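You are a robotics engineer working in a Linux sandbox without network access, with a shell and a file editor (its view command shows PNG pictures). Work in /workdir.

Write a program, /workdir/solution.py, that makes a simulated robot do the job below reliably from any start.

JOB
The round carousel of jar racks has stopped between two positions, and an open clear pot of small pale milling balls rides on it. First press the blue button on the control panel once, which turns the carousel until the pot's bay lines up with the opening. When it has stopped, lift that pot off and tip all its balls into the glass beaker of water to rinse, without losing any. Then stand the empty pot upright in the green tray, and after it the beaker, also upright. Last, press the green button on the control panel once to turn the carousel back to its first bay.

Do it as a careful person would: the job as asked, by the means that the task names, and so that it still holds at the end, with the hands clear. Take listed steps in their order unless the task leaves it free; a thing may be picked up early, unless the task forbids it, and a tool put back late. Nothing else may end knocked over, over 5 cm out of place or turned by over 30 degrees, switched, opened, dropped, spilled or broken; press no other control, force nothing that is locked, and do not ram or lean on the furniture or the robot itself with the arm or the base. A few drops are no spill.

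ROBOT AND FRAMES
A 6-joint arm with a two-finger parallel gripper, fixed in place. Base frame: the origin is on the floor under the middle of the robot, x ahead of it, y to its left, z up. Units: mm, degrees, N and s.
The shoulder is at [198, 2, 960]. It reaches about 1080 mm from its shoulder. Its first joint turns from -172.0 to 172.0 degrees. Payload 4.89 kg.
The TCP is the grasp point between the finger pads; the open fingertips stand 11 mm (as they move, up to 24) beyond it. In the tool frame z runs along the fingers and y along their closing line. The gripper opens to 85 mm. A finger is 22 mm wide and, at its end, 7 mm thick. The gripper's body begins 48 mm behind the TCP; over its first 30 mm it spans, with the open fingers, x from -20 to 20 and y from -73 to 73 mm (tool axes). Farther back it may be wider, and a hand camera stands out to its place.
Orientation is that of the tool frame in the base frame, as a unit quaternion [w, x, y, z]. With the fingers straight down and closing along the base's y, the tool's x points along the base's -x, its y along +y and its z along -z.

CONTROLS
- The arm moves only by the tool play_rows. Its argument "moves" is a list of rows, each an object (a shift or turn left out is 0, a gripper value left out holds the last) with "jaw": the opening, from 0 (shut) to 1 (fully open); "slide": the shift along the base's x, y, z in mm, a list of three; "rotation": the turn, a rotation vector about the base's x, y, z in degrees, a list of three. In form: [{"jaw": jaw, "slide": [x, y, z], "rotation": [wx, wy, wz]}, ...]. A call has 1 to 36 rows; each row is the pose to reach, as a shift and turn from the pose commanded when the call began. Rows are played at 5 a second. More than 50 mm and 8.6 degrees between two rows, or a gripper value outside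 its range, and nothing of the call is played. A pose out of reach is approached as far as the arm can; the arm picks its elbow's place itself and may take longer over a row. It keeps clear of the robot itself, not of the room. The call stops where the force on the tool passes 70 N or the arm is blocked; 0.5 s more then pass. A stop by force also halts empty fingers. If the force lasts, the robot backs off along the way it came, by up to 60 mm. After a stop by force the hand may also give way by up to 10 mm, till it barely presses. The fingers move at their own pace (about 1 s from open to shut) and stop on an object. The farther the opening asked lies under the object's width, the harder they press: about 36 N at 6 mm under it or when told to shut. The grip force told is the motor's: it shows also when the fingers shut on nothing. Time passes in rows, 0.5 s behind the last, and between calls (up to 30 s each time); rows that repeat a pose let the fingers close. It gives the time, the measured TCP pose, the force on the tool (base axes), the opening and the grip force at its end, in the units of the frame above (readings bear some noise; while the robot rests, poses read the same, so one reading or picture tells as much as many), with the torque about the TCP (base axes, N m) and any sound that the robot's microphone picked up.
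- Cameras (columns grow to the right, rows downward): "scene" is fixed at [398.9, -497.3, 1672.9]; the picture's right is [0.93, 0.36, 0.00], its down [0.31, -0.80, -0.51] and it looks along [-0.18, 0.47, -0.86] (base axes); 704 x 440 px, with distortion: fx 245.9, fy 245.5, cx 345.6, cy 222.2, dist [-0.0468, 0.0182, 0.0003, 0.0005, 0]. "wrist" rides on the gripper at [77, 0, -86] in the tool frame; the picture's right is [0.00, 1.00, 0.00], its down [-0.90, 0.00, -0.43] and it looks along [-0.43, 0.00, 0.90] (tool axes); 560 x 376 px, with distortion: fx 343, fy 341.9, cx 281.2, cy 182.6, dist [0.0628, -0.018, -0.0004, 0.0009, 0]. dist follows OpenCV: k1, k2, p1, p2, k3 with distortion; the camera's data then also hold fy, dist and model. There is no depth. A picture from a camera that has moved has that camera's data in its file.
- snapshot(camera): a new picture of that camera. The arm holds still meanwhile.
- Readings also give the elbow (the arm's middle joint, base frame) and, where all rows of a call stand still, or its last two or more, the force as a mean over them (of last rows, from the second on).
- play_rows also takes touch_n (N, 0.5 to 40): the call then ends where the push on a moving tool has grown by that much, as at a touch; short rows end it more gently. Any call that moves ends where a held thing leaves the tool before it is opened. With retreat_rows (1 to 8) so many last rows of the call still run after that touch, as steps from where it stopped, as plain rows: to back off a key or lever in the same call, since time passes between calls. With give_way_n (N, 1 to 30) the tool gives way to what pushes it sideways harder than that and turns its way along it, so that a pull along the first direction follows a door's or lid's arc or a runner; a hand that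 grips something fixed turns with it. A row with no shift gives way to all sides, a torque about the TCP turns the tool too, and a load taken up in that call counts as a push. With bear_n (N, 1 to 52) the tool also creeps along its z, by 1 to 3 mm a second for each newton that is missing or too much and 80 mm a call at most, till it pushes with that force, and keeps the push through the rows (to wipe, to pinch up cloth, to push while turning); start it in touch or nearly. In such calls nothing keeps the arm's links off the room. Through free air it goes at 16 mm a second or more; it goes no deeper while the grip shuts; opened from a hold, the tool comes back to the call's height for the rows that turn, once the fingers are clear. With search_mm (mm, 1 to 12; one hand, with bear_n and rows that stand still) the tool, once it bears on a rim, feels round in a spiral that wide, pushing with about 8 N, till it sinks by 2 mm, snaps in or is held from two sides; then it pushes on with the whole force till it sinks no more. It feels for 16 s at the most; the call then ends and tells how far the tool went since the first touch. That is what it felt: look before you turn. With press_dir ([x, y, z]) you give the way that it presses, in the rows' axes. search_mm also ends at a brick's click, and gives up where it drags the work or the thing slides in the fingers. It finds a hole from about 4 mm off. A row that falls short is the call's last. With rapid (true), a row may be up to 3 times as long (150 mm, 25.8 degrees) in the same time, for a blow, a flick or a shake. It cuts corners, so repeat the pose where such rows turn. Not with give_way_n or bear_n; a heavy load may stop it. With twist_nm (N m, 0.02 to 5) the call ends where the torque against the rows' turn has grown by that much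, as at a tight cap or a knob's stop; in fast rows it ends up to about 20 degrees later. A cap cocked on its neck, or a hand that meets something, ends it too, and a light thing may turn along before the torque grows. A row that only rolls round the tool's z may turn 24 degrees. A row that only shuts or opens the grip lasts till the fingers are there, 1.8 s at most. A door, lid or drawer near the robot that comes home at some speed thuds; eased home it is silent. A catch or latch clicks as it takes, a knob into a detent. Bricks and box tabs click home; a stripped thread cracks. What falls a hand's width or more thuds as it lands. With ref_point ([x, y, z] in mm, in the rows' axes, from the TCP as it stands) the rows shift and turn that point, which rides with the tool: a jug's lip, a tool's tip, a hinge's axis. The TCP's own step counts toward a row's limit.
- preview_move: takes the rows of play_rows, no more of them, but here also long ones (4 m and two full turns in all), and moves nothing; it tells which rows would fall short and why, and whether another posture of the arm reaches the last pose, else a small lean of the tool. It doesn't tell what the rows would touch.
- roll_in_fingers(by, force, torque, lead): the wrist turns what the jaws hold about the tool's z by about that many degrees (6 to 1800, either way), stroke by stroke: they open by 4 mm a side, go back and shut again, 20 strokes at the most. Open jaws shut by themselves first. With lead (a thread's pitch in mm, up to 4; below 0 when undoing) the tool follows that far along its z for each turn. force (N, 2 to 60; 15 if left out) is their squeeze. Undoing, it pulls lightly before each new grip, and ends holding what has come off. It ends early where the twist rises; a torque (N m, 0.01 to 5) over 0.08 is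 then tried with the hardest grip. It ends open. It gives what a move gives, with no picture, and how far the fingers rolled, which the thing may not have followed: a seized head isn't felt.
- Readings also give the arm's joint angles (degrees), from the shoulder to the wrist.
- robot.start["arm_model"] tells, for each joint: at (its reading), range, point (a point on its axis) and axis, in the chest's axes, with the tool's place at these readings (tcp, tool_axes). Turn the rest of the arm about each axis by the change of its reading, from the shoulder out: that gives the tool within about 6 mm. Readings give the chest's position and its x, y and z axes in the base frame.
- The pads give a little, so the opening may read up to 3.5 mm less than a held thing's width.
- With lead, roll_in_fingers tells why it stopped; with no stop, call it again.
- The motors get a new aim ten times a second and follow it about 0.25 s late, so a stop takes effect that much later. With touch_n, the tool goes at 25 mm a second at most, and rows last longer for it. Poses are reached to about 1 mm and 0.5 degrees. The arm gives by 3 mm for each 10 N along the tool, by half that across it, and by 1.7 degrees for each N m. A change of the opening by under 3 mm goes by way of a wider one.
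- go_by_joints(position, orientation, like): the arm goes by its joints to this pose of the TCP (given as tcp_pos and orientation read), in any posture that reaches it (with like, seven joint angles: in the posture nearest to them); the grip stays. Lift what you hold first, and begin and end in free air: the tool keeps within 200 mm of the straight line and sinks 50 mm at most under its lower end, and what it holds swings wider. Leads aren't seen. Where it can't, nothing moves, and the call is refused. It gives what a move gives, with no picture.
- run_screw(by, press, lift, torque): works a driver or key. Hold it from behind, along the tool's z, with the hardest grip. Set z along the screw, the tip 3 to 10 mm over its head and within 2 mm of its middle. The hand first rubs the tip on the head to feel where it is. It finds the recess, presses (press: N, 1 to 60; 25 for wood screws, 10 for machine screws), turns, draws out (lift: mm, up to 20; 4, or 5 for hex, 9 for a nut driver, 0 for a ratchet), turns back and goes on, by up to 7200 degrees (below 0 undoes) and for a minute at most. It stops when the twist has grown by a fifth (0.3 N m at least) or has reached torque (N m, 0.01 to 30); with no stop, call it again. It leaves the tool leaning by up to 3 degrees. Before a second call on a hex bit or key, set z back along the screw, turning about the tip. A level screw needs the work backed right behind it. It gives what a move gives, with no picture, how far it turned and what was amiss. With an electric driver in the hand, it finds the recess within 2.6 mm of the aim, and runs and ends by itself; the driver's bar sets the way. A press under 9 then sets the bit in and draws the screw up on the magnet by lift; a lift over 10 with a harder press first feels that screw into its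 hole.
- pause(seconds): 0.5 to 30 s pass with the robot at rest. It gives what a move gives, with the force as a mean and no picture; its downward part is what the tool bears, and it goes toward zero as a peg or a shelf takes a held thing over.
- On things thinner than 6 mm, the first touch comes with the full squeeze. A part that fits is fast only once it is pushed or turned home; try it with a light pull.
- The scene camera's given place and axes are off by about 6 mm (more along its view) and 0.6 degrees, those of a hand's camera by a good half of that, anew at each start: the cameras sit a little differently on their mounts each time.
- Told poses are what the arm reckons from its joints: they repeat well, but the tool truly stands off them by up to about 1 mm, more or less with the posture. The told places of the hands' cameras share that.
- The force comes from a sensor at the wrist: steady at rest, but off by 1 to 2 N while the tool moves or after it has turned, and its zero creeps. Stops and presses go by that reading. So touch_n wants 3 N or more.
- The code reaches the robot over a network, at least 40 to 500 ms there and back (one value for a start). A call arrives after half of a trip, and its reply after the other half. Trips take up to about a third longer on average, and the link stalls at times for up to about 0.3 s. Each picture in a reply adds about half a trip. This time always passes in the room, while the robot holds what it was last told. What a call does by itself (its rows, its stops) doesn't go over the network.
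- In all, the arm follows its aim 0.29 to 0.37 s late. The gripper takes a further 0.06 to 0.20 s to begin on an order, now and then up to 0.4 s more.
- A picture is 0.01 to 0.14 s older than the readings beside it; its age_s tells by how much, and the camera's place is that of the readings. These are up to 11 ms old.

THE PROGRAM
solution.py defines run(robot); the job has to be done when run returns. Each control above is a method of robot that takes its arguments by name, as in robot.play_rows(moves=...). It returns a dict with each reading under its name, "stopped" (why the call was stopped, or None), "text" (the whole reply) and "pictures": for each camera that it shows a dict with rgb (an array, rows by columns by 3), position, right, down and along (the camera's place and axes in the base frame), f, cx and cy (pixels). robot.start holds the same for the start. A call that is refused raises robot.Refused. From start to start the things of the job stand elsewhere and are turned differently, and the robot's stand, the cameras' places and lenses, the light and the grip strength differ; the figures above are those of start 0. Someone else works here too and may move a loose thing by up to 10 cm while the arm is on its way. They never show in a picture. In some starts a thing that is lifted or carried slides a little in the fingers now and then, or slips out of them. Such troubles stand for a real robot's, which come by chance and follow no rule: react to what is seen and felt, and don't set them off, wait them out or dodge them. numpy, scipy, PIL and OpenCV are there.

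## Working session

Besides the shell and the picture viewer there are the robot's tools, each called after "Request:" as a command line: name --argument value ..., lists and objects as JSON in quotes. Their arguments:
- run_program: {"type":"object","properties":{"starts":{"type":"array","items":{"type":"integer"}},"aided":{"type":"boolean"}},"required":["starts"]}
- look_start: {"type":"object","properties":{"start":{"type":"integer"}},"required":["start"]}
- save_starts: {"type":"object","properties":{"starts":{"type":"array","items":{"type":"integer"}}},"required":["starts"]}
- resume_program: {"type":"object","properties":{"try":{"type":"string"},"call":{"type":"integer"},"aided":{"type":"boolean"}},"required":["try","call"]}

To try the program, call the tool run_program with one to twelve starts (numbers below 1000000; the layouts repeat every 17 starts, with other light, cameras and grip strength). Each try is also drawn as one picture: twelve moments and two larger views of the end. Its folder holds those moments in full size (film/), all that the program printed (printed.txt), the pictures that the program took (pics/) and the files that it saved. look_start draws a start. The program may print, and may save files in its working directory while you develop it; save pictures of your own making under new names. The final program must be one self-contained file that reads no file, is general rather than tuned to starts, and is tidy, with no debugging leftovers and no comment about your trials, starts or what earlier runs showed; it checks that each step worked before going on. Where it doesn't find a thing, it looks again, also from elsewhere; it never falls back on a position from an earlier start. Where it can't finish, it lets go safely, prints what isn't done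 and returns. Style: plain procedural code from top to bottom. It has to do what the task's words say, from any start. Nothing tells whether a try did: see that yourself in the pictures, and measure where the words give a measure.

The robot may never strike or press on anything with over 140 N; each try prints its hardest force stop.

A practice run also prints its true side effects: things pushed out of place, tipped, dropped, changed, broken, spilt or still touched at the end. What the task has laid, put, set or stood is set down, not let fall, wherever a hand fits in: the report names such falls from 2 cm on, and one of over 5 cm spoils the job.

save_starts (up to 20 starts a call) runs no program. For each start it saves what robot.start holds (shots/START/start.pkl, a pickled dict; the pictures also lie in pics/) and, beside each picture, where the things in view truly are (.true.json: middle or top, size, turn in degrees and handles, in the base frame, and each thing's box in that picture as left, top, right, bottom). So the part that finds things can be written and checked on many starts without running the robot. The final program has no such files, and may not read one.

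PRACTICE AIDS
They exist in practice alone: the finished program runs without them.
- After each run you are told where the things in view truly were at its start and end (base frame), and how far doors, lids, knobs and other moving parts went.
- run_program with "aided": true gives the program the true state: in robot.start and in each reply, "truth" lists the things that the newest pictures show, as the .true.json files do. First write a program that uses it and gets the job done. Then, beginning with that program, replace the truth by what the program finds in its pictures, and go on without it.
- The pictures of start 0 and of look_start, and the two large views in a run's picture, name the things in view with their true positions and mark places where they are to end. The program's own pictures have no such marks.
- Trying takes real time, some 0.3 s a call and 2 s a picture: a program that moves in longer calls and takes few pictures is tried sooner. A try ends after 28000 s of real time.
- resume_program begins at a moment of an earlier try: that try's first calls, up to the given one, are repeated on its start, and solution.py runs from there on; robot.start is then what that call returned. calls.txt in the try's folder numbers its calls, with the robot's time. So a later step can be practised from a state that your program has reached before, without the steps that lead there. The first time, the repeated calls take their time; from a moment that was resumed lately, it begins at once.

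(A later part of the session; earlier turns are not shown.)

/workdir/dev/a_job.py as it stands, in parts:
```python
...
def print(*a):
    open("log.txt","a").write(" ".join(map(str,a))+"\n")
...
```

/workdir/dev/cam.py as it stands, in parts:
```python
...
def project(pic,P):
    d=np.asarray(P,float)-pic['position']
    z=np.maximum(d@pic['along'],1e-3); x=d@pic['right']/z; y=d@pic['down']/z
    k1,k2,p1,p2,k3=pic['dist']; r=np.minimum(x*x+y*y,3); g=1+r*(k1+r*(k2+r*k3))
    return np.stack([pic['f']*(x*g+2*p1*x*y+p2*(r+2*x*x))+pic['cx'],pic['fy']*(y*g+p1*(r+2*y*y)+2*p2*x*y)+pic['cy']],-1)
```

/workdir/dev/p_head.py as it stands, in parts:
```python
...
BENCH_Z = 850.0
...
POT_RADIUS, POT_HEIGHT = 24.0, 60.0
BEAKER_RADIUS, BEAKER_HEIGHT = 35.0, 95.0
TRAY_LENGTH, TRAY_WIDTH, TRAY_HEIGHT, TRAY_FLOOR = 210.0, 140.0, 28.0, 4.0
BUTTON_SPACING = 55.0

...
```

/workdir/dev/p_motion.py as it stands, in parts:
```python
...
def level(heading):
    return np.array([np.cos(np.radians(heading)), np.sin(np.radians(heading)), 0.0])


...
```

```bash
cd /workdir/dev; cat > data.py <<'E'
import pickle,glob,numpy as np,cv2
from scipy.spatial.transform import Rotation as Rot
RUNS=sorted(glob.glob('/workdir/runs/00[456]_start*'),key=lambda s:int(s.split('start')[1]))
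def load(run,tag):
    out=[]
    for f in sorted(glob.glob(f'{run}/[0-9][0-9]_{tag}.pkl')):
        r=pickle.load(open(f,'rb')); pic=r['pictures']['wrist']; T={}
        for t in r['truth']: T.setdefault(t['name'],t)
        rd=r['reading']; q=rd['orientation']
        pic['R']=Rot.from_quat([*q[1:],q[0]]).as_matrix(); pic['tcp']=np.array(rd['tcp_pos']); pic['T']=T; pic['rd']=rd; pic['name']=f.split('runs/')[1][4:-4]
        out.append(pic)
    return out
def sheet(ims,cols,path='/workdir/v.png'):
    h=max(i.shape[0] for i in ims); w=max(i.shape[1] for i in ims)
    W=np.zeros((h*((len(ims)+cols-1)//cols),w*cols,3),np.uint8)
    for k,i in enumerate(ims):
        if i.ndim==2: i=np.dstack([i]*3)
        W[h*(k//cols):h*(k//cols)+i.shape[0],w*(k%cols):w*(k%cols)+i.shape[1]]=i
    cv2.imwrite(path,W[...,::-1])
E
python3 -c "
from data import *; from cam import project
ims=[]
for run in RUNS[:8]:
    pic=load(run,'potfar')[0]
    print(np.round((pic['position']-pic['tcp'])@pic['R'],2),np.round(pic['along']@pic['R'],4),pic['f'],pic['cx'],pic['cy'],pic['dist'],pic['rd']['grip_width'])
    im=cv2.resize(pic['rgb'],None,fx=3,fy=3,interpolation=cv2.INTER_CUBIC)
    for s in(-1,1):
        P=np.array([[-11,42.65,-20],[-11,42.65,11],[11,42.65,11],[11,49.65,11],[11,49.65,-20],[11,42.65,-20],[11,42.65,11]])*[1,s,1]
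        uv=project(pic,pic['tcp']+P@pic['R'].T)*3+1
        cv2.polylines(im,[uv.round().astype(int)],False,(255,0,0))
    ims.append(np.hstack([im[690:1128,150:520],im[690:1128,1130:1500]]))
sheet(ims,2)
"
```

```text
[ 77.57   0.17 -85.59] [-4.295e-01  5.000e-04  9.031e-01] 343.0 281.2 182.6 [ 0.0628 -0.018  -0.0004  0.0009  0.    ] 85.3
[ 77.09  -0.65 -85.94] [-0.4271  0.      0.9042] 343.0 281.2 182.6 [ 0.0628 -0.018  -0.0004  0.0009  0.    ] 85.0
[ 76.78   0.67 -86.31] [-4.316e-01 -4.000e-04  9.021e-01] 343.0 281.2 182.6 [ 0.0628 -0.018  -0.0004  0.0009  0.    ] 84.9
[ 77.37  -0.4  -86.08] [-0.4299 -0.002   0.9028] 343.0 281.2 182.6 [ 0.0628 -0.018  -0.0004  0.0009  0.    ] 84.7
[ 76.37   1.46 -86.64] [-0.4288 -0.0012  0.9034] 343.0 281.2 182.6 [ 0.0628 -0.018  -0.0004  0.0009  0.    ] 85.1
[ 77.1    0.24 -85.52] [-4.291e-01  2.000e-04  9.031e-01] 343.0 281.2 182.6 [ 0.0628 -0.018  -0.0004  0.0009  0.    ] 85.3
[ 77.61  -0.53 -85.45] [-0.4306 -0.0018  0.9025] 343.0 281.2 182.6 [ 0.0628 -0.018  -0.0004  0.0009  0.    ] 85.3
[ 76.27  -0.54 -86.52] [-0.429   0.001   0.9033] 343.0 281.2 182.6 [ 0.0628 -0.018  -0.0004  0.0009  0.    ] 85.2
```

View /workdir/v.png

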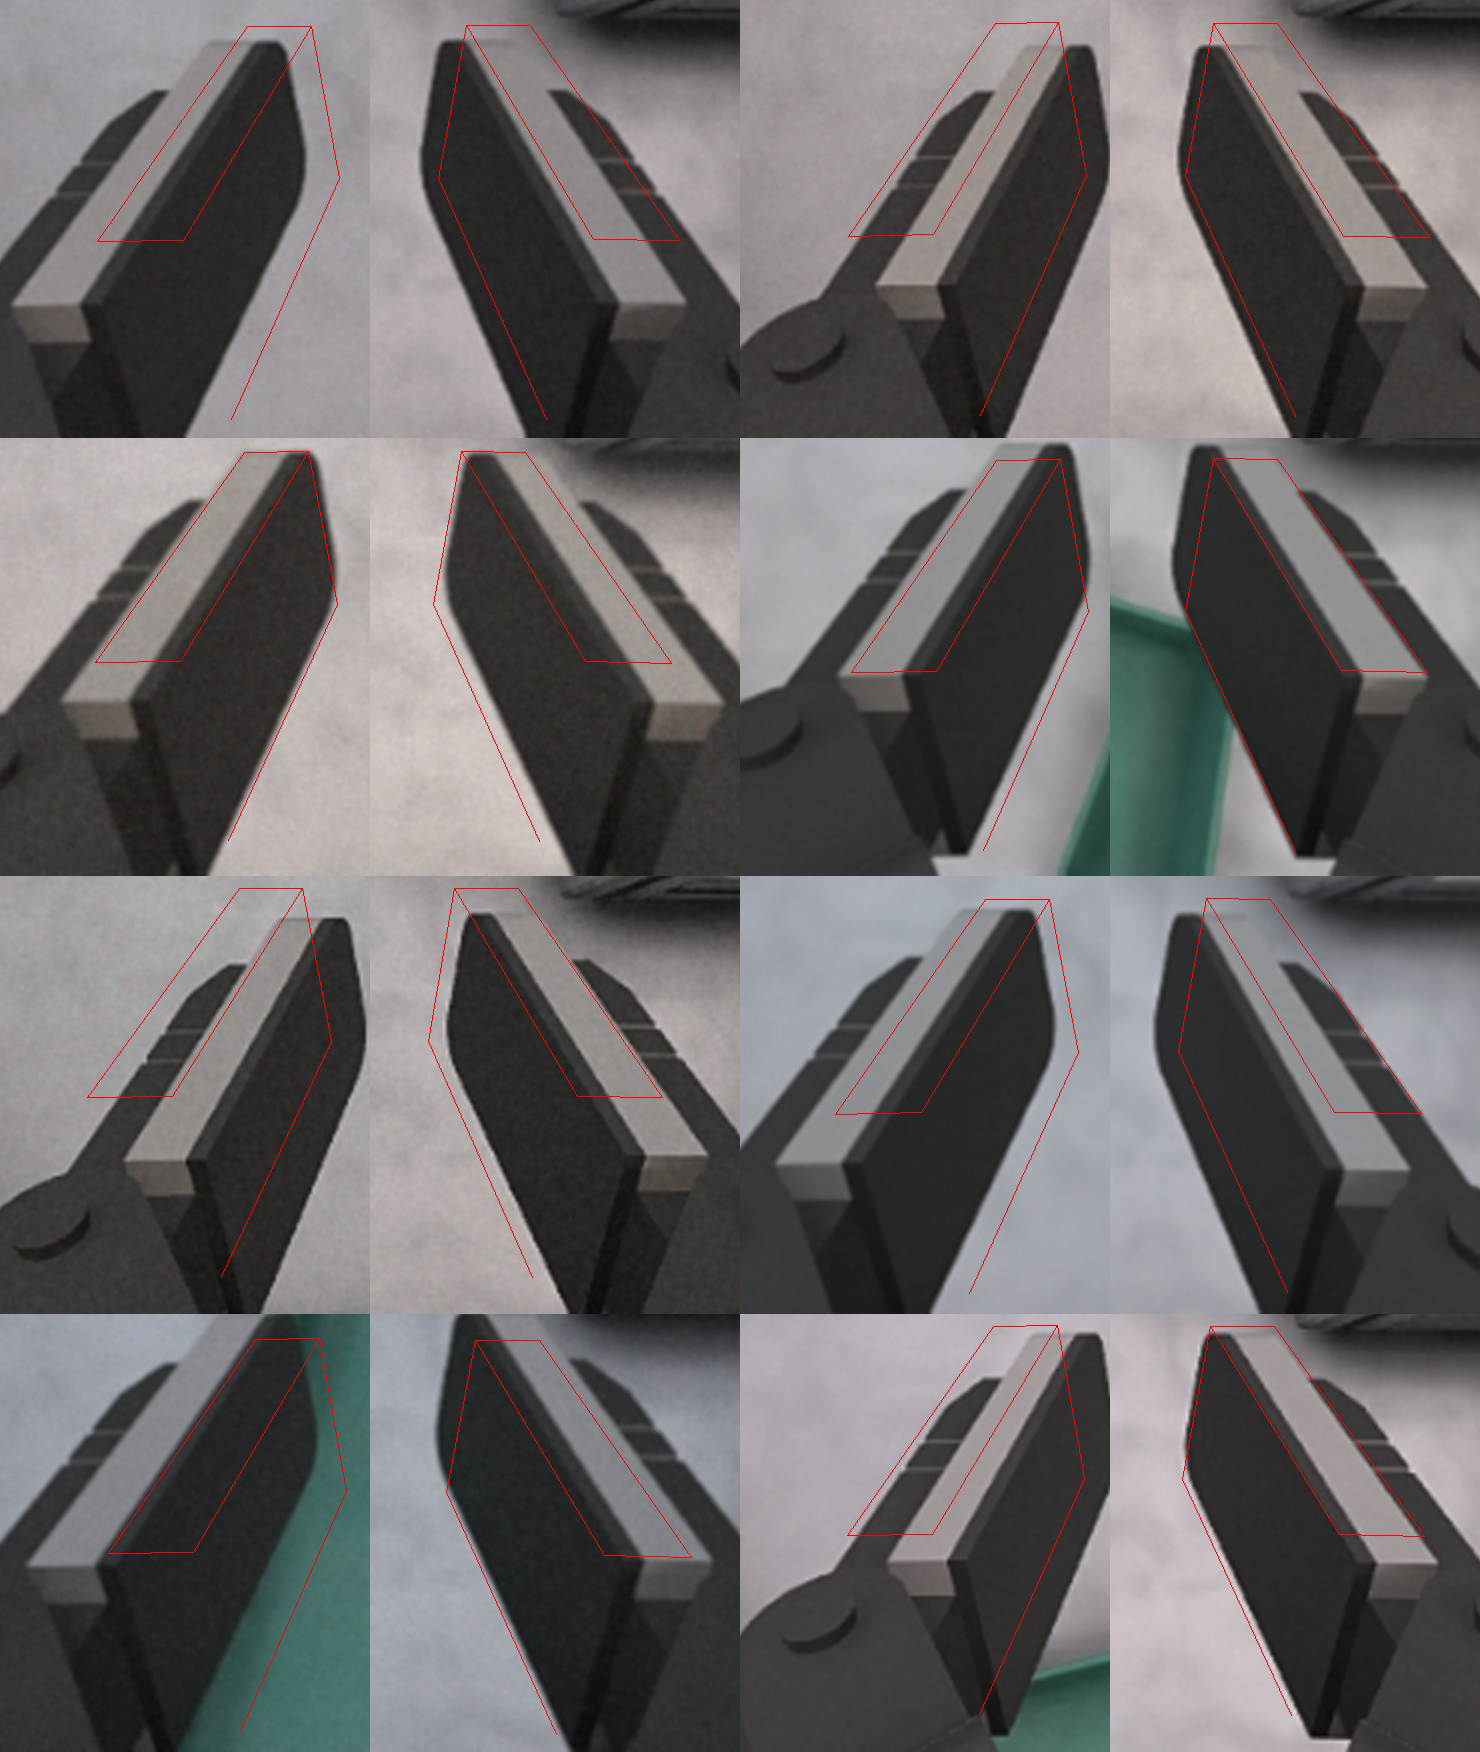

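```bash
cd /workdir/dev; cat > p_see.py <<'E'
# ---------------------------------------------------------------- pictures

def project(picture, points):
    offset = np.asarray(points, float) - picture["position"]
    depth = np.maximum(offset @ picture["along"], 1.0)
    x, y = offset @ picture["right"] / depth, offset @ picture["down"] / depth
    k1, k2, p1, p2, k3 = picture["dist"]
    r2 = np.minimum(x * x + y * y, 2.0)
    radial = 1 + r2 * (k1 + r2 * (k2 + r2 * k3))
    u = x * radial + 2 * p1 * x * y + p2 * (r2 + 2 * x * x)
    v = y * radial + 2 * p2 * x * y + p1 * (r2 + 2 * y * y)
    return np.stack([picture["f"] * u + picture["cx"], picture["fy"] * v + picture["cy"]], axis=-1)


def rays(picture, pixels):
    lens = np.array([[picture["f"], 0, picture["cx"]], [0, picture["fy"], picture["cy"]], [0, 0, 1]])
    flat = cv2.undistortPoints(np.array(pixels, float).reshape(-1, 1, 2), lens, np.array(picture["dist"], float))
    directions = flat[:, 0] @ np.array([picture["right"], picture["down"]]) + picture["along"]
    return directions / np.linalg.norm(directions, axis=1, keepdims=True)


def on_plane(picture, directions, z):
    return picture["position"] + directions * (z - picture["position"][2]) / directions[:, 2:]


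def sample(image, pixels):
    """The image at these pixels; zero outside it."""
    grid = pixels.reshape(-1, pixels.shape[-2], 2).astype(np.float32)
    values = cv2.remap(image, grid[..., 0], grid[..., 1], cv2.INTER_LINEAR, borderMode=cv2.BORDER_CONSTANT)
    return values.reshape(pixels.shape[:-1])


def circle(count):
    angles = np.arange(count) * 2 * np.pi / count
    return np.column_stack([np.cos(angles), np.sin(angles), np.zeros(count)])


def cover(picture, mask, points):
    """Clear the mask where the convex hull of the points shows in the picture."""
    cv2.fillConvexPoly(mask, cv2.convexHull(np.round(project(picture, points)).astype(np.int32)), 0)


def prepare(picture, tcp, axes, opening):
    """Add the log brightness, and a mask of the pixels that the fingers leave free."""
    picture["tcp"], picture["axes"] = tcp, axes
    picture["shade"] = np.log(picture["rgb"].astype(np.float32).mean(axis=2) + 12)
    free = np.ones(picture["shade"].shape, np.float32)
    pad, tip = opening / 2 - 1, 25 - 13 * (opening / 85) ** 2
    for side in (-1, 1):
        finger = [[x, y, z] for x in (-12, 12) for y, z in ((pad, tip), (pad + 10, tip), (pad + 17, tip - 13),
                                                            (pad + 17, tip - 50), (pad, tip - 50))]
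        link = [[x, y, z] for x in (-20, 20) for y, z in ((pad + 1, tip - 42), (pad + 20, tip - 36),
                                                          (73, -62), (min(pad, 12), -62))]
        for part in (finger, link):
            cover(picture, free, tcp + (np.array(part) * [1, side, 1]) @ axes.T)
    free[[0, -1]] = free[:, [0, -1]] = 0
    picture["free"] = cv2.erode(free, np.ones((5, 5)))
    return picture


def plane_grid(low, high, z, step):
    xs, ys = np.meshgrid(np.arange(low[0], high[0], step), np.arange(low[1], high[1], step))
    return np.stack([xs, ys, np.full_like(xs, z)], axis=-1)


def plane_view(picture, grid, step):
    """The log brightness over a level grid of points, and where that grid is in sight."""
    distance = np.linalg.norm(grid - picture["position"], axis=-1).min()
    shade = cv2.GaussianBlur(picture["shade"], (0, 0), max(0.35 * step * picture["f"] / distance, 0.3))
    pixels = project(picture, grid)
    seen = (sample(picture["free"], pixels) > 0.99).astype(np.float32)
    return sample(shade, pixels), cv2.erode(seen, np.ones((5, 5)))


def ring_votes(picture, grid, step, radius, dark_line):
    """For each grid point: how much of a level ring round it shows, and how much of it is in sight."""
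    shade, seen = plane_view(picture, grid, step)
    shade = cv2.GaussianBlur(shade, (0, 0), 1.0)
    orders = ((2, 0), (1, 1), (0, 2)) if dark_line else ((1, 0), (0, 1))
    slopes = [cv2.Sobel(shade, cv2.CV_32F, *order) / (4 if dark_line else 8) for order in orders]
    votes, sight = np.zeros_like(shade), np.zeros_like(shade)
    directions = circle(48)
    for c, s, _ in directions:
        if dark_line:
            across = c * c * slopes[0] + 2 * c * s * slopes[1] + s * s * slopes[2]
            lengthwise, full = slopes[0] + slopes[2] - across, 0.025
        else:
            across = np.abs(c * slopes[0] + s * slopes[1])
            lengthwise, full = c * slopes[1] - s * slopes[0], 0.012
        vote = np.clip((across - 2 * np.abs(lengthwise)) / full, 0, 1).astype(np.float32) * seen
        shift = np.array([[1, 0, -c * radius / step], [0, 1, -s * radius / step]])
        votes += cv2.warpAffine(vote, shift, shade.shape[::-1])
        sight += cv2.warpAffine(seen, shift, shade.shape[::-1])
    return votes / len(directions), sight / len(directions)


def peak(grid, score):
    index = np.unravel_index(np.argmax(score), score.shape)
    return grid[index], float(score[index])


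# ---------------------------------------------------------------- finding things

def colour_mask(picture, hue_low, hue_high, saturation):
    hsv = cv2.cvtColor(cv2.GaussianBlur(picture["rgb"], (0, 0), 0.8), cv2.COLOR_RGB2HSV)
    return cv2.inRange(hsv, (hue_low // 2, int(255 * saturation), 28), (hue_high // 2, 255, 255))


def round_blobs(picture, mask):
    """Direction and angular diameter of each compact blob that lies wholly in the picture."""
    blobs = []
    for outline in cv2.findContours(mask, cv2.RETR_EXTERNAL, cv2.CHAIN_APPROX_NONE)[0]:
        left, top, width, height = cv2.boundingRect(outline)
        moments = cv2.moments(outline)
        whole = min(left, top) > 0 and left + width < mask.shape[1] and top + height < mask.shape[0]
        if whole and moments["m00"] > max(25, 0.55 * width * height) and 0.5 < width / height < 2:
            ray = rays(picture, [moments["m10"] / moments["m00"], moments["m01"] / moments["m00"]])[0]
            diameter = 2 * np.sqrt(moments["m00"] / np.pi * (ray @ picture["along"]) ** 3) / picture["f"]
            blobs.append((ray, diameter))
    return blobs


def find_buttons(picture):
    """The blue and the green button: two like discs, level with each other, green on the right."""
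    best, lowest = None, 1.0
    for blue_ray, blue_size in round_blobs(picture, colour_mask(picture, 200, 245, 0.42)):
        for green_ray, green_size in round_blobs(picture, colour_mask(picture, 105, 165, 0.38)):
            if min(blue_ray[0], green_ray[0]) < 0.1:
                continue
            blue, green = blue_ray / blue_ray[0], green_ray / green_ray[0]
            depth = BUTTON_SPACING / max(blue[1] - green[1], 1e-3)
            sizes = depth * np.array([blue_size * np.linalg.norm(blue), green_size * np.linalg.norm(green)])
            pair = picture["position"] + depth * np.array([blue, green])
            misfit = max(np.abs(sizes - BUTTON_SIZE).max() / 6, abs(pair[0, 2] - pair[1, 2]) / 7)
            if misfit < lowest and depth < 900 and pair[0, 2] > BENCH_Z + 80:
                best, lowest = pair, misfit
    return best


def find_beaker(picture, low, high, foot_z=BENCH_Z):
    """The beaker's foot and the heading of its spout, from the dark line of its rim."""
    step, rim_z = 1.25, foot_z + BEAKER_HEIGHT
    grid = plane_grid(np.subtract(low[:2], 45), np.add(high[:2], 45), rim_z, step)
    votes, sight = ring_votes(picture, grid, step, BEAKER_RADIUS, dark_line=True)
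    centre, score = peak(grid, votes / np.maximum(sight, 0.6))
    picture["score"] = score
    if score < 0.42:
        return None
    directions, radii = circle(90), BEAKER_RADIUS + np.arange(-8, 10, 0.25)
    pixels = project(picture, centre + directions[:, None] * radii[:, None])
    profiles = cv2.GaussianBlur(sample(picture["shade"], pixels), (0, 0), 2.5, sigmaY=0.5)
    darkness = np.minimum(profiles[:, :-24], profiles[:, 24:]) - profiles[:, 12:-12]
    usable = (sample(picture["free"], pixels).min(axis=1) > 0.99) & (darkness.max(axis=1) > 0.04)
    if usable.sum() < 25:
        return None
    bulge, directions = radii[12:-12][darkness.argmax(axis=1)][usable] - BEAKER_RADIUS, directions[usable]
    fits = []
    for spout in range(0, 360, 10):
        off = np.degrees(np.arccos(np.clip(directions @ level(spout), -1, 1)))
        rest, weight = bulge - 4.2 * np.maximum(1 - off / 26, 0), np.ones(len(bulge))
        terms = np.column_stack([directions[:, :2], np.full(len(bulge), 0.2)])
        for _ in range(4):
            fit = np.linalg.solve(terms.T * weight @ terms + 0.3 * np.eye(3), terms.T * weight @ rest)
            misfit = rest - terms @ fit
            weight = 1 / (1 + misfit ** 2)
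        fits.append((np.log1p(misfit ** 2).sum(), spout, *fit))
    _, spout, dx, dy, dr = min(fits)
    picture["dr"] = dr * 0.2
    return np.array([centre[0] + dx, centre[1] + dy, foot_z]), spout


def find_pot(picture, low, high, foot_z):
    """The foot of the upright pot, from the edges of its rim and of its base."""
    step, votes, sight = 1.0, 0, 0
    for height, radius, share in ((POT_HEIGHT, POT_RADIUS, 0.6), (1.0, POT_RADIUS - 1, 0.4)):
        grid = plane_grid(np.subtract(low[:2], 30), np.add(high[:2], 30), foot_z + height, step)
        ring = ring_votes(picture, grid, step, radius, dark_line=False)
        votes, sight = votes + share * ring[0], sight + share * ring[1]
    scores = votes / np.maximum(sight, 0.8)
    centre, score = peak(grid, scores)
    picture["score"] = score
    picture["second"] = scores[np.linalg.norm(grid - centre, axis=-1) > 8].max()
    return np.array([centre[0], centre[1], foot_z]) if score > 0.3 else None


E
sed -i 's/^BUTTON_SPACING = 55.0/BUTTON_SPACING, BUTTON_SIZE = 55.0, 22.0/' p_head.py
cat > t_see.py <<'E'
from data import *
import sys,time
exec(open('p_head.py').read()+open('p_motion.py').read()+open('p_see.py').read())
np.set_printoptions(suppress=True,linewidth=220,precision=1)
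def L(run,tag):
    return [prepare(p,p['tcp'],p['R'],p['rd']['grip_width']) for p in load(run,tag)]
def foot(T,n): return np.array([*T[n]['centre'][:2],T[n]['foot_top_z'][0]])
E
cat > t1.py <<'E'
from t_see import *
for run in RUNS:
    o=[]
    for tag in ('survey','bluefar','bluenear'):
        for p in L(run,tag)[:1]:
            r=find_buttons(p); o.append(None if r is None else r[0]-p['T']['back button']['centre'])
    s=''
    for tag in ('survey','bkfar','bknear','tilt75','bktop','bktop2','bkleft'):
        for p in L(run,tag):
            b=foot(p['T'],'lab beaker'); B=np.array(p['T']['back button']['centre'])
            r=find_beaker(p,*((B+[-380,-250,0],B+[50,700,0]) if tag=='survey' else (b-100,b+100)),b[2])
            s+=f" |{p['score']:.2f} "+('None' if r is None else f"{(r[0]-b)[:2]} {(r[1]-p['T']['lab beaker']['yaw']+180)%360-180:.0f} {p['dr']:.1f}")
    print(run[-2:],*o); print('   ',s)
E
time python3 t1.py
```

```text
t0 [-1.4  3.3  4. ] [-0.5  2.3  1.9] [-0.4  2.7  2.7]
     |0.73 [-1.4  0.9] -179 -1.3 |0.75 [-0.8  0.2] -179 -0.8 |0.90 [-1.7 -0.4] -179 -0.5 |0.75 [-1.2 -0. ] -179 -1.0 |0.87 [-2.3 -0.4] 171 -0.1 |0.83 [-2.6 -2.8] -179 -0.7 |0.91 [-2.8 -3.3] -179 -0.2 |0.64 [-2.7 -2.3] 9 -0.3
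t1 [-0.2 -1.5 -3.8] [ 3.  -1.9 -5.7] [ 2.3 -1.8 -5.5]
     |0.59 [-1.9  3. ] -179 -1.1 |0.50 None |0.45 [-2.  -3.2] -179 -1.9 |0.44 [-1.7 -2.5] -169 -2.4 |0.64 [-2.6 -3.3] -179 -1.4 |0.53 [2.5 0.3] -179 -1.8 |0.48 [1.8 1.1] -179 -2.0 |0.55 [2.6 1.7] -109 -1.2
t2 [0.4 0.7 1.8] [ 1.5 -0.7  1.9] [ 1.2 -0.8  2.6]
     |0.72 [-1.   0.2] 177 -1.4 |0.70 [-2.9  0.3] -173 -0.3 |0.80 [-0.3 -0.7] 177 -0.5 |0.55 [ 0.1 -0.7] -173 -1.6 |0.49 [ 0.9 -0.6] -153 -1.6 |0.72 [ 0.1 -0.1] 177 -1.1 |0.72 [ 0.4 -0.3] 177 -0.9 |0.77 [-0.   0.5] -180 -0.9
t3 [0.5 3.3 2.6] [ 5.1 -0.  -0.8] [4.3 0.1 0.2]
     |0.76 [4.8 0.9] -177 -1.1 |0.48 [370.4 269.8] -177 0.1 |0.68 [ 2.7 -0.4] -177 -1.2 |0.50 [ 3. -0.] -177 -2.1 |0.43 [ 2.6 -0.9] -177 -2.0 |0.53 [ 3.1 -2.1] -177 -1.5 |0.56 [ 3.8 -2.3] -177 -1.6 |0.57 [ 3.8 -0.1] 179 -1.4
t4 [-0.5 -2.7 -6.9] [ 1.  -2.7 -4.6] [ 1.2 -2.8 -3.4]
     |0.62 [-3.4  0.5] -177 -1.5 |0.65 [-2.   2.7] -177 -1.0 |0.56 [ 0.2 -2.3] 173 -1.7 |0.46 [ 0.5 -1.7] -177 -2.0 |0.60 [-0.1 -3.3] -177 -1.1 |0.56 [ 0.6 -1.3] 173 -1.5 |0.56 [ 1.1 -0.2] 173 -1.5 |0.57 [ 0.  -2.2] -176 -1.2
t5 [-1.3  4.1  1.8] [ 1.2  3.2 -0.3] [ 0.3  2.9 -0.3]
     |0.56 [2.4 7.7] -177 -1.4 |0.53 None |0.80 [-1.1  5.3] 173 -0.9 |0.51 [-0.7  5. ] -177 -1.6 |0.76 [-0.7  4.6] 173 -1.1 |0.58 [-2.7  3.5] -177 -1.2 |0.59 [-2.6  3.6] -177 -1.2 |0.55 [-2.9  2.6] -179 -1.2
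t6 None [4.8 3.  5.6] [3.8 3.  5.7]
     |0.90 [8.9 5.6] -176 -0.9 |0.82 [9.8 4.9] -176 -0.5 |0.90 [6.3 8.2] 174 -0.1 |0.66 [5.4 6.8] -176 -1.3 |0.61 [6.6 7.5] 174 -1.6 |0.62 [2.3 8.8] -176 -1.2 |0.75 [2.6 8.1] -176 -0.9 |0.64 [-1.6  8.3] -171 -1.1
t7 [ 1.9 -2.7 -6.8] [ 3.8 -2.1 -5.6] [ 3.8 -2.1 -5.2]
     |0.57 [ 1.8 -2.2] -180 -0.7 |0.54 [2.2 0.6] -180 -1.7 |0.63 [ 0.  -0.7] -40 -1.3 |0.45 [-1.7 -0.6] 120 -1.6 |0.53 [0.4 2.2] 170 -1.4 |0.49 [2.  3.8] -180 -2.1 |0.43 [2.1 5.4] 170 -2.4 |0.53 [0.7 3.9] 169 -1.9
t8 [ 4.2 -0.2  1.5] [1.6 0.3 2.8] [0.9 0.2 3.1]
     |0.50 [160.7 452.9] -37 -0.1 |0.45 [307.6  53.4] 23 0.1 |0.93 [-0.4  2.4] -177 -0.4 |0.75 [-0.   2.6] -177 -1.1 |0.85 [-0.4  2.2] -177 -0.7 |0.74 [-3.   3.2] -177 -0.9 |0.84 [-2.   3.2] -177 -0.5 |0.66 [-2.3  1.3] -100 -0.5
t9 [ 6.4 -0.5  2.8] [1.8 0.5 5. ] [1.8 0.3 5.2]
     |0.47 [185.4 181.3] 104 -0.2 |0.87 [1.9 1.5] -176 -1.1 |0.90 [2.9 4.7] 174 0.0 |0.74 [3.1 4.6] -176 -0.8 |0.78 [2.8 5.2] -176 -0.8 |0.84 [-0.5  6.2] -176 -0.6 |0.89 [-0.3  5.5] -176 -0.1 |0.56 [-2.6  4.1] -179 -0.2
10 [-1.8  2.2  5. ] [-0.6  0.9  4. ] [0.2 0.3 5.1]
     |0.47 [176.6 508.9] -111 0.3 |0.47 [328.8 372.8] 69 0.1 |0.92 [-0.2  3.5] 179 0.0 |0.86 [-0.1  3.8] 179 -0.7 |0.79 [0.4 3.7] 179 -0.5 |0.89 [-3.   2.4] 179 -0.3 |0.87 [-2.5  2.5] 179 0.3 |0.70 [-2.9  1.3] -100 -0.0
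11 [-1.2  2.4 -0.2] [-0.7  2.  -0.8] [-1.3  1.9 -0.5]
     |0.57 [-0.4  1. ] -175 -0.4 |0.50 None |0.84 [-2.7 -0.4] 175 -0.8 |0.62 [-2.1 -0.3] 175 -1.3 |0.80 [-3.7 -1.3] 175 0.0 |0.79 [-0.8 -3.3] -175 -0.9 |0.88 [-0.9 -3.9] 175 -0.5 |0.68 [ 2.9 -2.7] -180 -0.8
12 [ 0.6  1.9 -3. ] [0.9 1.9 0. ] [ 1.1  1.6 -0.3]
     |0.42 [178.2 139.1] -30 -0.0 |0.65 [1.1 1.5] 170 -1.7 |0.69 [-2.6 -0.5] -180 -1.0 |0.47 [-2.3 -0.3] -30 -1.9 |0.59 [-2.3 -0.8] -180 -1.4 |0.60 [-2.7  0. ] -180 -1.4 |0.60 [-2.6  0.3] -180 -1.5 |0.58 [-1.8 -0.5] -180 -1.6
13 [ 6.9 -0.8 -0.7] [5.2 0.1 3. ] [4.5 0.1 3.3]
     |0.72 [ 3.5 -0.2] 176 -1.1 |0.44 [386.4 403.8] 6 0.0 |0.64 [2.3 0.9] -174 -0.7 |0.48 [1.9 1.4] -174 -1.7 |0.41 None |0.59 [ 2.6 -0.9] 176 -1.4 |0.62 [ 3.  -0.7] 176 -1.3 |0.68 [ 3.5 -0.2] 10 -0.9
14 None [1.1 2.5 4.6] [0.2 2.  4.6]
     |0.80 [3.6 4.7] -179 -0.9 |0.50 [-216.9  442.5] -109 0.4 |0.86 [-0.3  5.8] -179 -0.1 |0.72 [0.1 5. ] -179 -1.0 |0.68 [0.3 4.9] -179 -1.1 |0.70 [0.9 5.5] -179 -0.9 |0.85 [0.4 4.9] -179 -0.6 |0.67 [-0.5  6.2] 171 -0.9
15 [-1.6 -0.   1.8] [-2.6  0.3  1.6] [-2.7  0.7  1.6]
     |0.64 [-1.5 -0.6] -129 -0.8 |0.84 [-1.4 -0.7] -179 -0.6 |0.89 [-1.8 -2. ] -179 -0.5 |0.79 [-1.6 -1.4] -179 -0.7 |0.69 [-3.2 -2.2] -179 0.7 |0.88 [ 1.3 -5. ] -179 -0.5 |0.90 [ 1.9 -5.6] -179 0.0 |0.76 [ 2.1 -4.3] 179 -0.5
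16 [-5.6  4.3 -0.6] [-4.4  3.9 -1.3] [-4.3  3.9 -0.7]
     |0.63 [-4.9  6.3] 18 -0.4 |0.46 [338.9 390.5] 118 0.2 |0.78 [-7.7  0. ] 178 -1.0 |0.72 [-7.5  1.3] 178 -1.1 |0.58 [-8.7 -0.8] 178 0.7 |0.83 [-6.1 -2. ] 178 -0.6 |0.91 [-6.1 -2.6] 178 -0.1 |0.68 [-4.2 -4.2] -180 -0.6
real	0m14.463s
user	0m15.313s
sys	0m1.363s
```

```bash
cd /workdir/dev; python3 - <<'E'
s=open('p_see.py').read()
s=s.replace('''# ---------------------------------------------------------------- finding things
''','''def find_mount_error(picture, opening):
    """How far the camera sits from its told place (tool frame), by the open pads' outlines; and how sure."""
    tip = 11.0
    edges = [([-11, 0, tip - 30], [-11, 0, tip - 5], [-0.6, -0.4, 0]),
             ([-7, 0, tip], [8, 0, tip], [0, -0.5, 0.3]),
             ([11, 0.7, tip], [11, 2, tip], [0.3, 0, 0.7])]
    points, outward = [], []
    for side in (-1, 1):
        for (first, last, normal), count in zip(edges, (14, 12, 4)):
            points.append((np.linspace(first, last, count) + [0, opening / 2, 0]) * [1, side, 1])
            outward.append(np.tile(np.multiply(normal, [1, side, 1]), (count, 1)))
    points, outward = picture["tcp"] + np.vstack(points) @ picture["axes"].T, np.vstack(outward) @ picture["axes"].T
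    error = np.zeros(3)
    for step, reach, blur in ((1.0, 13, 1.5), (0.2, 7, 0.7)):
        shade = cv2.GaussianBlur(picture["shade"], (0, 0), blur)
        ticks = step * np.arange(-reach, reach + 1)
        trials = error + np.stack(np.meshgrid(ticks, ticks, ticks), axis=-1).reshape(-1, 3)
        shifted = points - (trials @ picture["axes"].T)[:, None]
        outer, inner = (sample(shade, project(picture, shifted + sign * blur * outward)) for sign in (1, -1))
        error, score = peak(trials, np.where(inner > 0, np.clip(outer - inner, -0.2, 1.0), 0).mean(axis=1))
    return error, score


# ---------------------------------------------------------------- finding things
''')
open('p_see.py','w').write(s)
E
cat > t2.py <<'E'
from t_see import *
M={}
for run in RUNS:
    s=''
    for tag in ('survey','potfar','pot130','mid'):
        for p in L(run,tag):
            e,sc=find_mount_error(p,85.0); s+=f' {e} {sc:.2f}'
            if tag=='potfar': M[run]=e
    print(run[-2:],s,p['rd']['grip_width'])
pickle.dump(M,open('mount.pkl','wb'))
E
time python3 t2.py
```

```text
t0  [-1.2  3.   1.8] 0.61 [-1.6  3.   2. ] 0.78 [-1.2  3.   1.2] 0.84 [-1.   3.   1.4] 0.83 [-1.   2.6  2.4] 0.72 85.3
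t1  [ 4.6 -0.8 -5.4] 0.71 [ 4.4 -0.8 -5. ] 0.68 [ 4.4 -1.  -5.2] 0.83 [ 4.4 -0.8 -5. ] 0.80 [ 4.2 -1.4 -5.8] 0.72 84.7
t2  [-3.  -1.   0.6] 0.66 [-2.8 -0.8  1. ] 0.77 [-2.6 -0.6  0.4] 0.79 [-2.4 -0.8  0.2] 0.78 [-2.8 -0.8  1.2] 0.73 85.2
t3  [-1.4  0.6 -4. ] 0.82 [-1.6  0.2 -4.2] 0.83 [-1.4  0.6 -4.4] 0.72 [-1.   0.8 -4.4] 0.77 [-2.   0.6 -4.2] 0.78 85.1
t4  [ 3.6 -3.  -3.6] 0.68 [ 3.2 -3.  -2.8] 0.80 [ 3.2 -3.2 -2.6] 0.84 [ 3.2 -2.8 -3. ] 0.84 [ 3.4 -2.8 -3. ] 0.77 85.1
t5  [-0.8  2.8 -0.8] 0.71 [-0.8  3.2 -0.8] 0.70 [ 0.   2.8 -1.2] 0.82 [ 0.2  3.  -1.6] 0.79 [-0.8  2.6 -0.4] 0.72 85.3
t6  [-5.8  2.2  0. ] 0.69 [-6.  2.  0.] 0.72 [-5.8  2.2 -0.2] 0.59 [-5.4  2.6 -0.2] 0.71 [-6.   1.6  0.4] 0.73 85.3
t7  [ 2.6 -2.  -5.6] 0.73 [ 2.4 -2.2 -6. ] 0.81 [ 2.6 -2.2 -5.8] 0.82 [ 2.6 -2.2 -5.4] 0.81 [ 2.6 -1.8 -6.2] 0.76 85.2
t8  [-2.  -0.6  0.6] 0.69 [-2.4 -0.6  0.8] 0.79 [-2.  -0.2  0.6] 0.84 [-2.2 -0.4  0.2] 0.83 [-2.8 -1.   0.6] 0.76 85.1
t9  [-5.  -0.6  1.8] 0.75 [-5.  -0.8  2.4] 0.79 [-4.8 -0.8  1.6] 0.65 [-4.6 -1.   1.8] 0.71 [-5.2 -1.   2.6] 0.78 85.3
10  [-4.6  0.   3.2] 0.77 [-4.   0.2  3.2] 0.83 [-4.   0.2  2.8] 0.83 [-4.   0.4  2.4] 0.81 [-5.  -0.2  3.2] 0.80 85.3
11  [1.6 2.2 1.2] 0.74 [1.4 2.2 1. ] 0.67 [1.4 1.8 0.8] 0.86 [1.  1.6 0.4] 0.82 [1.6 1.8 0.4] 0.75 84.8
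12  [ 0.8  1.2 -1.2] 0.74 [ 0.6  1.4 -1.4] 0.82 [ 0.6  1.4 -1. ] 0.65 [ 0.6  1.8 -1.4] 0.69 [ 0.   1.6 -1.6] 0.79 85.3
13  [-4.  -0.2 -2.4] 0.75 [-4.4  0.2 -2.4] 0.74 [-4.2  0.6 -2.8] 0.64 [-4.4  0.2 -2.8] 0.72 [-4.4 -0.4 -2. ] 0.73 85.1
14  [-3.   2.   2.2] 0.68 [-3.   2.4  1.8] 0.66 [-3.   2.   1.6] 0.83 [-3.4  2.2  2.2] 0.79 [-2.8  2.2  1.8] 0.71 85.2
15  [0.6 0.8 3. ] 0.73 [0.6 0.6 2.8] 0.74 [0.8 0.6 2.6] 0.84 [1.  0.8 2.8] 0.80 [1.4 1.  3.2] 0.73 85.1
16  [3.2 4.4 2. ] 0.81 [3.2 4.4 2.8] 0.83 [4.  4.4 2.2] 0.73 [3.8 4.4 2. ] 0.69 [3.4 4.8 2.2] 0.81 85.3
real	0m12.839s
user	0m10.115s
sys	0m3.008s
```

```bash
cd /workdir/dev; python3 - <<'E'
s=open('p_see.py').read()
old=s[s.index('def ring_votes'):s.index('def peak')]
new='''def ring_votes(picture, grid, step, radius, dark_line):
    """For each grid point: how much of a level ring round it shows, and how much of it is in sight.

    The ring is a thin dark line or else a plain edge. What shows as well beside it counts against it."""
    shade, seen = plane_view(picture, grid, step)
    shade = cv2.GaussianBlur(shade, (0, 0), 1.0)
    orders = ((2, 0), (1, 1), (0, 2)) if dark_line else ((1, 0), (0, 1))
    slopes = [cv2.Sobel(shade, cv2.CV_32F, *order) / (4 if dark_line else 8) for order in orders]
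    votes, sight = np.zeros_like(shade), np.zeros_like(shade)
    directions = circle(48)
    for c, s, _ in directions:
        if dark_line:
            across = c * c * slopes[0] + 2 * c * s * slopes[1] + s * s * slopes[2]
            lengthwise, full = slopes[0] + slopes[2] - across, 0.02
        else:
            across = np.abs(c * slopes[0] + s * slopes[1])
            lengthwise, full = c * slopes[1] - s * slopes[0], 0.012
        vote = np.clip((across - 2 * np.abs(lengthwise)) / full, 0, 1).astype(np.float32) * seen
        shifts = [np.array([[1, 0, -c * r / step], [0, 1, -s * r / step]]) for r in radius + np.array([0, -0.7, 0.7, 7])]
        inner, outer, beside = (cv2.warpAffine(vote, shift, shade.shape[::-1]) for shift in shifts[1:])
        votes += np.maximum(inner, outer) - 0.6 * beside
        sight += cv2.warpAffine(seen, shifts[0], shade.shape[::-1])
    return votes / len(directions), sight / len(directions)


'''
s=s.replace(old,new)
s=s.replace("ring_votes(picture, grid, step, BEAKER_RADIUS, dark","ring_votes(picture, grid, step, BEAKER_RADIUS - 1, dark").replace("radii = circle(90), BEAKER_RADIUS + np.arange(-8, 10, 0.25)","radii = circle(90), BEAKER_RADIUS + np.arange(-9, 9, 0.25)").replace("[usable] - BEAKER_RADIUS, dir","[usable] - (BEAKER_RADIUS - 1), dir")
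s=s.replace('''    centre, score = peak(grid, votes / np.maximum(sight, 0.6))
    picture["score"] = score
''','''    scores = votes / np.maximum(sight, 0.6)
    centre, score = peak(grid, scores)
    picture["score"] = score
    picture["second"] = scores[np.linalg.norm(grid - centre, axis=-1) > 20].max()
''')
open('p_see.py','w').write(s)
s=open('t_see.py').read()
s=s.replace('''    return [prepare(p,p['tcp'],p['R'],p['rd']['grip_width']) for p in load(run,tag)]''','''    P=load(run,tag)
    for p in P: p['position']=p['position']+p['R']@MOUNT.get(run,np.zeros(3))
    return [prepare(p,p['tcp'],p['R'],p['rd']['grip_width']) for p in P]''').replace("def L(","MOUNT=pickle.load(open('mount.pkl','rb'))\ndef L(")
open('t_see.py','w').write(s)
E
cat > t1.py <<'E'
from t_see import *
from collections import defaultdict
E=defaultdict(list)
for run in RUNS:
    for tag in ('survey','bluefar','bluenear','greenfar','greennear'):
        for p in L(run,tag)[:1]:
            r=find_buttons(p)
            if r is None: print('no buttons',p['name'])
            else: E['btn '+tag].append(r[0]-p['T']['back button']['centre'])
    for tag in ('survey','bkfar','bknear','tilt75','back','bktop','bktop2','bkleft'):
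        for p in L(run,tag):
            b=foot(p['T'],'lab beaker'); B=np.array(p['T']['back button']['centre'])
            r=find_beaker(p,*((B+[-380,-250,0],B+[50,700,0]) if tag=='survey' else (b-100,b+100)),b[2])
            if r is None or np.linalg.norm(r[0]-b)>6: print('bk',p['name'],round(p['score'],2),r and r[0]-b,project(p,b+[0,0,95])); continue
            h=p['R'][:,1]; e=r[0]-b
            E['bk '+tag].append([e@np.cross(h,[0,0,1]),e@h,(r[1]-p['T']['lab beaker']['yaw'])%360-180,p['dr'],100*p['score'],100*p['second']])
    for tag in ('blueafter','potfar','pot130','pot55','pot0','potleft'):
        for p in L(run,tag)[-1:]:
            b=foot(p['T'],'ball pot')
            r=find_pot(p,b-100,b+100,b[2])
            if r is None or np.linalg.norm(r-b)>6: print('pot',p['name'],round(p['score'],2),r is not None and r-b); continue
            h=p['R'][:,1]; e=r-b
            E['pot '+tag].append([e@np.cross(h,[0,0,1]),e@h,100*p['score'],100*p['second']])
for k,v in E.items():
    v=np.array(v); print(k,len(v),'mean',v.mean(0),'min',v.min(0),'max',v.max(0))
E
time python3 t1.py
```

```text
bk start1/02_survey 0.64 None [619.4 172.1]
bk start2/02_survey 0.59 [-129.9  273.5    0. ] [470.2 250.6]
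bk start3/02_survey 0.52 [366.3  18.2   0. ] [542.7 315.1]
pot start4/07_blueafter 0.59 [-8. -1.  0.]
bk start5/02_survey 0.64 None [472.1 313.9]
no buttons start6/01_survey
bk start6/02_survey 0.94 [4.2 4.7 0. ] [490.6 156.7]
pot start7/08_potfar 0.62 [-7.  1.  0.]
bk start8/01_survey 0.54 None [413.9 272.2]
bk start8/02_survey 0.51 None [584.  274.7]
bk start9/01_survey 0.51 [ 321.2 -337.6    0. ] [142.4 290.9]
bk start10/01_survey 0.48 [336.3 423.3   0. ] [424.4 283.2]
bk start10/02_survey 0.52 [324.4 373.7   0. ] [594.  284.8]
bk start11/01_survey 0.62 None [403.  287.8]
bk start11/02_survey 0.62 None [569.2 290. ]
bk start12/01_survey 0.5 [177.4 163.1   0. ] [129.4 283.7]
pot start12/07_blueafter 0.53 [-11.  -5.   0.]
bk start13/02_survey 0.51 [ 393.9 -114.6    0. ] [435.  334.8]
no buttons start14/01_survey
bk start14/02_survey 0.56 [-13.7  46.4   0. ] [581.7 165. ]
bk start16/01_survey 0.56 [324.7  69.4   0. ] [397.4 298.7]
bk start16/02_survey 0.54 None [564.8 300.7]
btn survey 15 mean [-0.1  0.4  0.4] min [-3.5 -1.4 -3. ] max [3.4 2.7 5.5]
btn bluefar 17 mean [0.5 0.1 0.3] min [-0.4 -0.9 -0.9] max [1.7 1.3 1.2]
btn bluenear 17 mean [0.2 0.  0.7] min [-0.7 -0.8 -0. ] max [0.8 1.1 1.7]
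btn greenfar 17 mean [0.3 0.2 0.5] min [-0.6 -1.  -1. ] max [1.2 1.2 2.5]
btn greennear 17 mean [ 0.  -0.   0.7] min [-0.5 -0.8 -0.4] max [0.7 0.8 1.9]
bk survey 17 mean [ 0.  -1.1  0.5 -0.2 91.6 57.4] min [ -3.2  -4.7 -10.   -0.7  63.6  46.7] max [ 2.9  2.1  4.   0.2 98.2 66. ]
bk bkfar 17 mean [ 0.4 -0.6  7.   0.1 93.6 41.6] min [-2.7 -2.6 -7.  -0.1 75.9 29.3] max [  3.3   2.5 130.    0.3  97.4  56.9]
bk bknear 17 mean [-0.1 -0.6  1.1 -0.5 92.1 40.4] min [-2.4 -2.7 -4.  -1.1 87.6 30.3] max [ 2.6  2.4  5.  -0.3 95.9 50.2]
bk tilt75 17 mean [  1.   -0.5 -11.8   0.1  84.3  44.9] min [  -1.5   -2.5 -150.    -0.4   71.    35. ] max [ 4.5  2.2  4.   0.6 93.4 56.4]
bk back 17 mean [ 0.5 -0.6  7.6  0.1 93.5 42.2] min [-2.8 -2.7 -7.  -0.1 87.6 23.8] max [  3.5   2.6 130.    0.2  96.2  61.6]
bk bktop 17 mean [-0.5  0.   1.7 -0.1 92.2 37.6] min [-4.  -2.4 -3.  -0.4 85.7 25.6] max [ 3.9  1.6  6.   0.2 97.6 50.5]
bk bktop2 17 mean [-0.4  0.1  1.1  0.1 92.3 33.6] min [-4.3 -2.2 -4.  -0.4 86.6 22.3] max [ 4.2  1.9  5.   0.5 96.  43.5]
bk bkleft 17 mean [-0.4 -0.1  4.3  0.  78.8 50.1] min [  -3.6   -3.2 -170.    -0.6   67.6   37.7] max [ 3.5  1.6 80.   0.5 92.7 64.4]
pot blueafter 15 mean [ 0.9  0.6 47.6 39. ] min [-5.  -4.  41.3 35.8] max [ 5.   3.  56.  48.7]
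pot potfar 16 mean [ 1.  -0.4 73.5 41.2] min [-2. -2. 60. 36.] max [ 4.   1.  80.5 55.1]
pot pot130 17 mean [ 0.9 -0.1 77.  37.8] min [-0.  -2.  71.  31.8] max [ 2.   2.  81.9 51.5]
pot pot55 17 mean [ 2.6 -0.2 81.7 36.3] min [ 1.  -1.  76.  31.6] max [ 4.   1.  87.5 40.4]
pot pot0 17 mean [ 0.5  0.2 70.1 40.2] min [-1.  -3.  60.4 34.1] max [ 2.   3.  76.2 46. ]
pot potleft 17 mean [ 0.8 -0.2 84.3 36.2] min [-0.7 -2.9 74.5 31.5] max [ 2.9  2.2 92.8 48. ]
real	0m35.281s
user	0m38.664s
sys	0m1.757s
```

```bash
cd /workdir/dev; cat > t3.py <<'E'
from t_see import *
ims=[]
for run,tag in [(RUNS[1],'pot55'),(RUNS[1],'potlift'),(RUNS[3],'bkfar'),(RUNS[4],'bknear'),(RUNS[7],'tilt75'),(RUNS[8],'back'),(RUNS[2],'poured'),(RUNS[13],'traynear'),(RUNS[12],'bktray')]:
    p=L(run,tag)[0]; T=p['T']['ball pot']; y=p['R'][:,1]; h=np.cross(y,[0,0,1]); t=np.radians(T['tilt'])
    a=np.sin(t)*h+[0,0,np.cos(t)]; f=np.cross(y,a)
    im=cv2.resize(p['rgb'],None,fx=2,fy=2,interpolation=cv2.INTER_CUBIC)
    for hh,r in((30,24),(-30,24)):
        c=circle(24); uv=project(p,np.array(T['centre'])+hh*a+r*(c[:,:1]*f+c[:,1:2]*y))*2+.5
        for q in uv: cv2.circle(im,tuple(q.round().astype(int)),1,(255,0,0),-1)
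    cs=cv2.findContours(p['free'].astype('u1'),cv2.RETR_LIST,cv2.CHAIN_APPROX_NONE)[0]
    cv2.polylines(im,[c*2 for c in cs],True,(255,255,0))
    ims.append(im[250:752,290:830] if tag!='pot55' else im[200:702,290:830])
sheet(ims,3)
E
python3 t3.py
```

```text
(no output)
```

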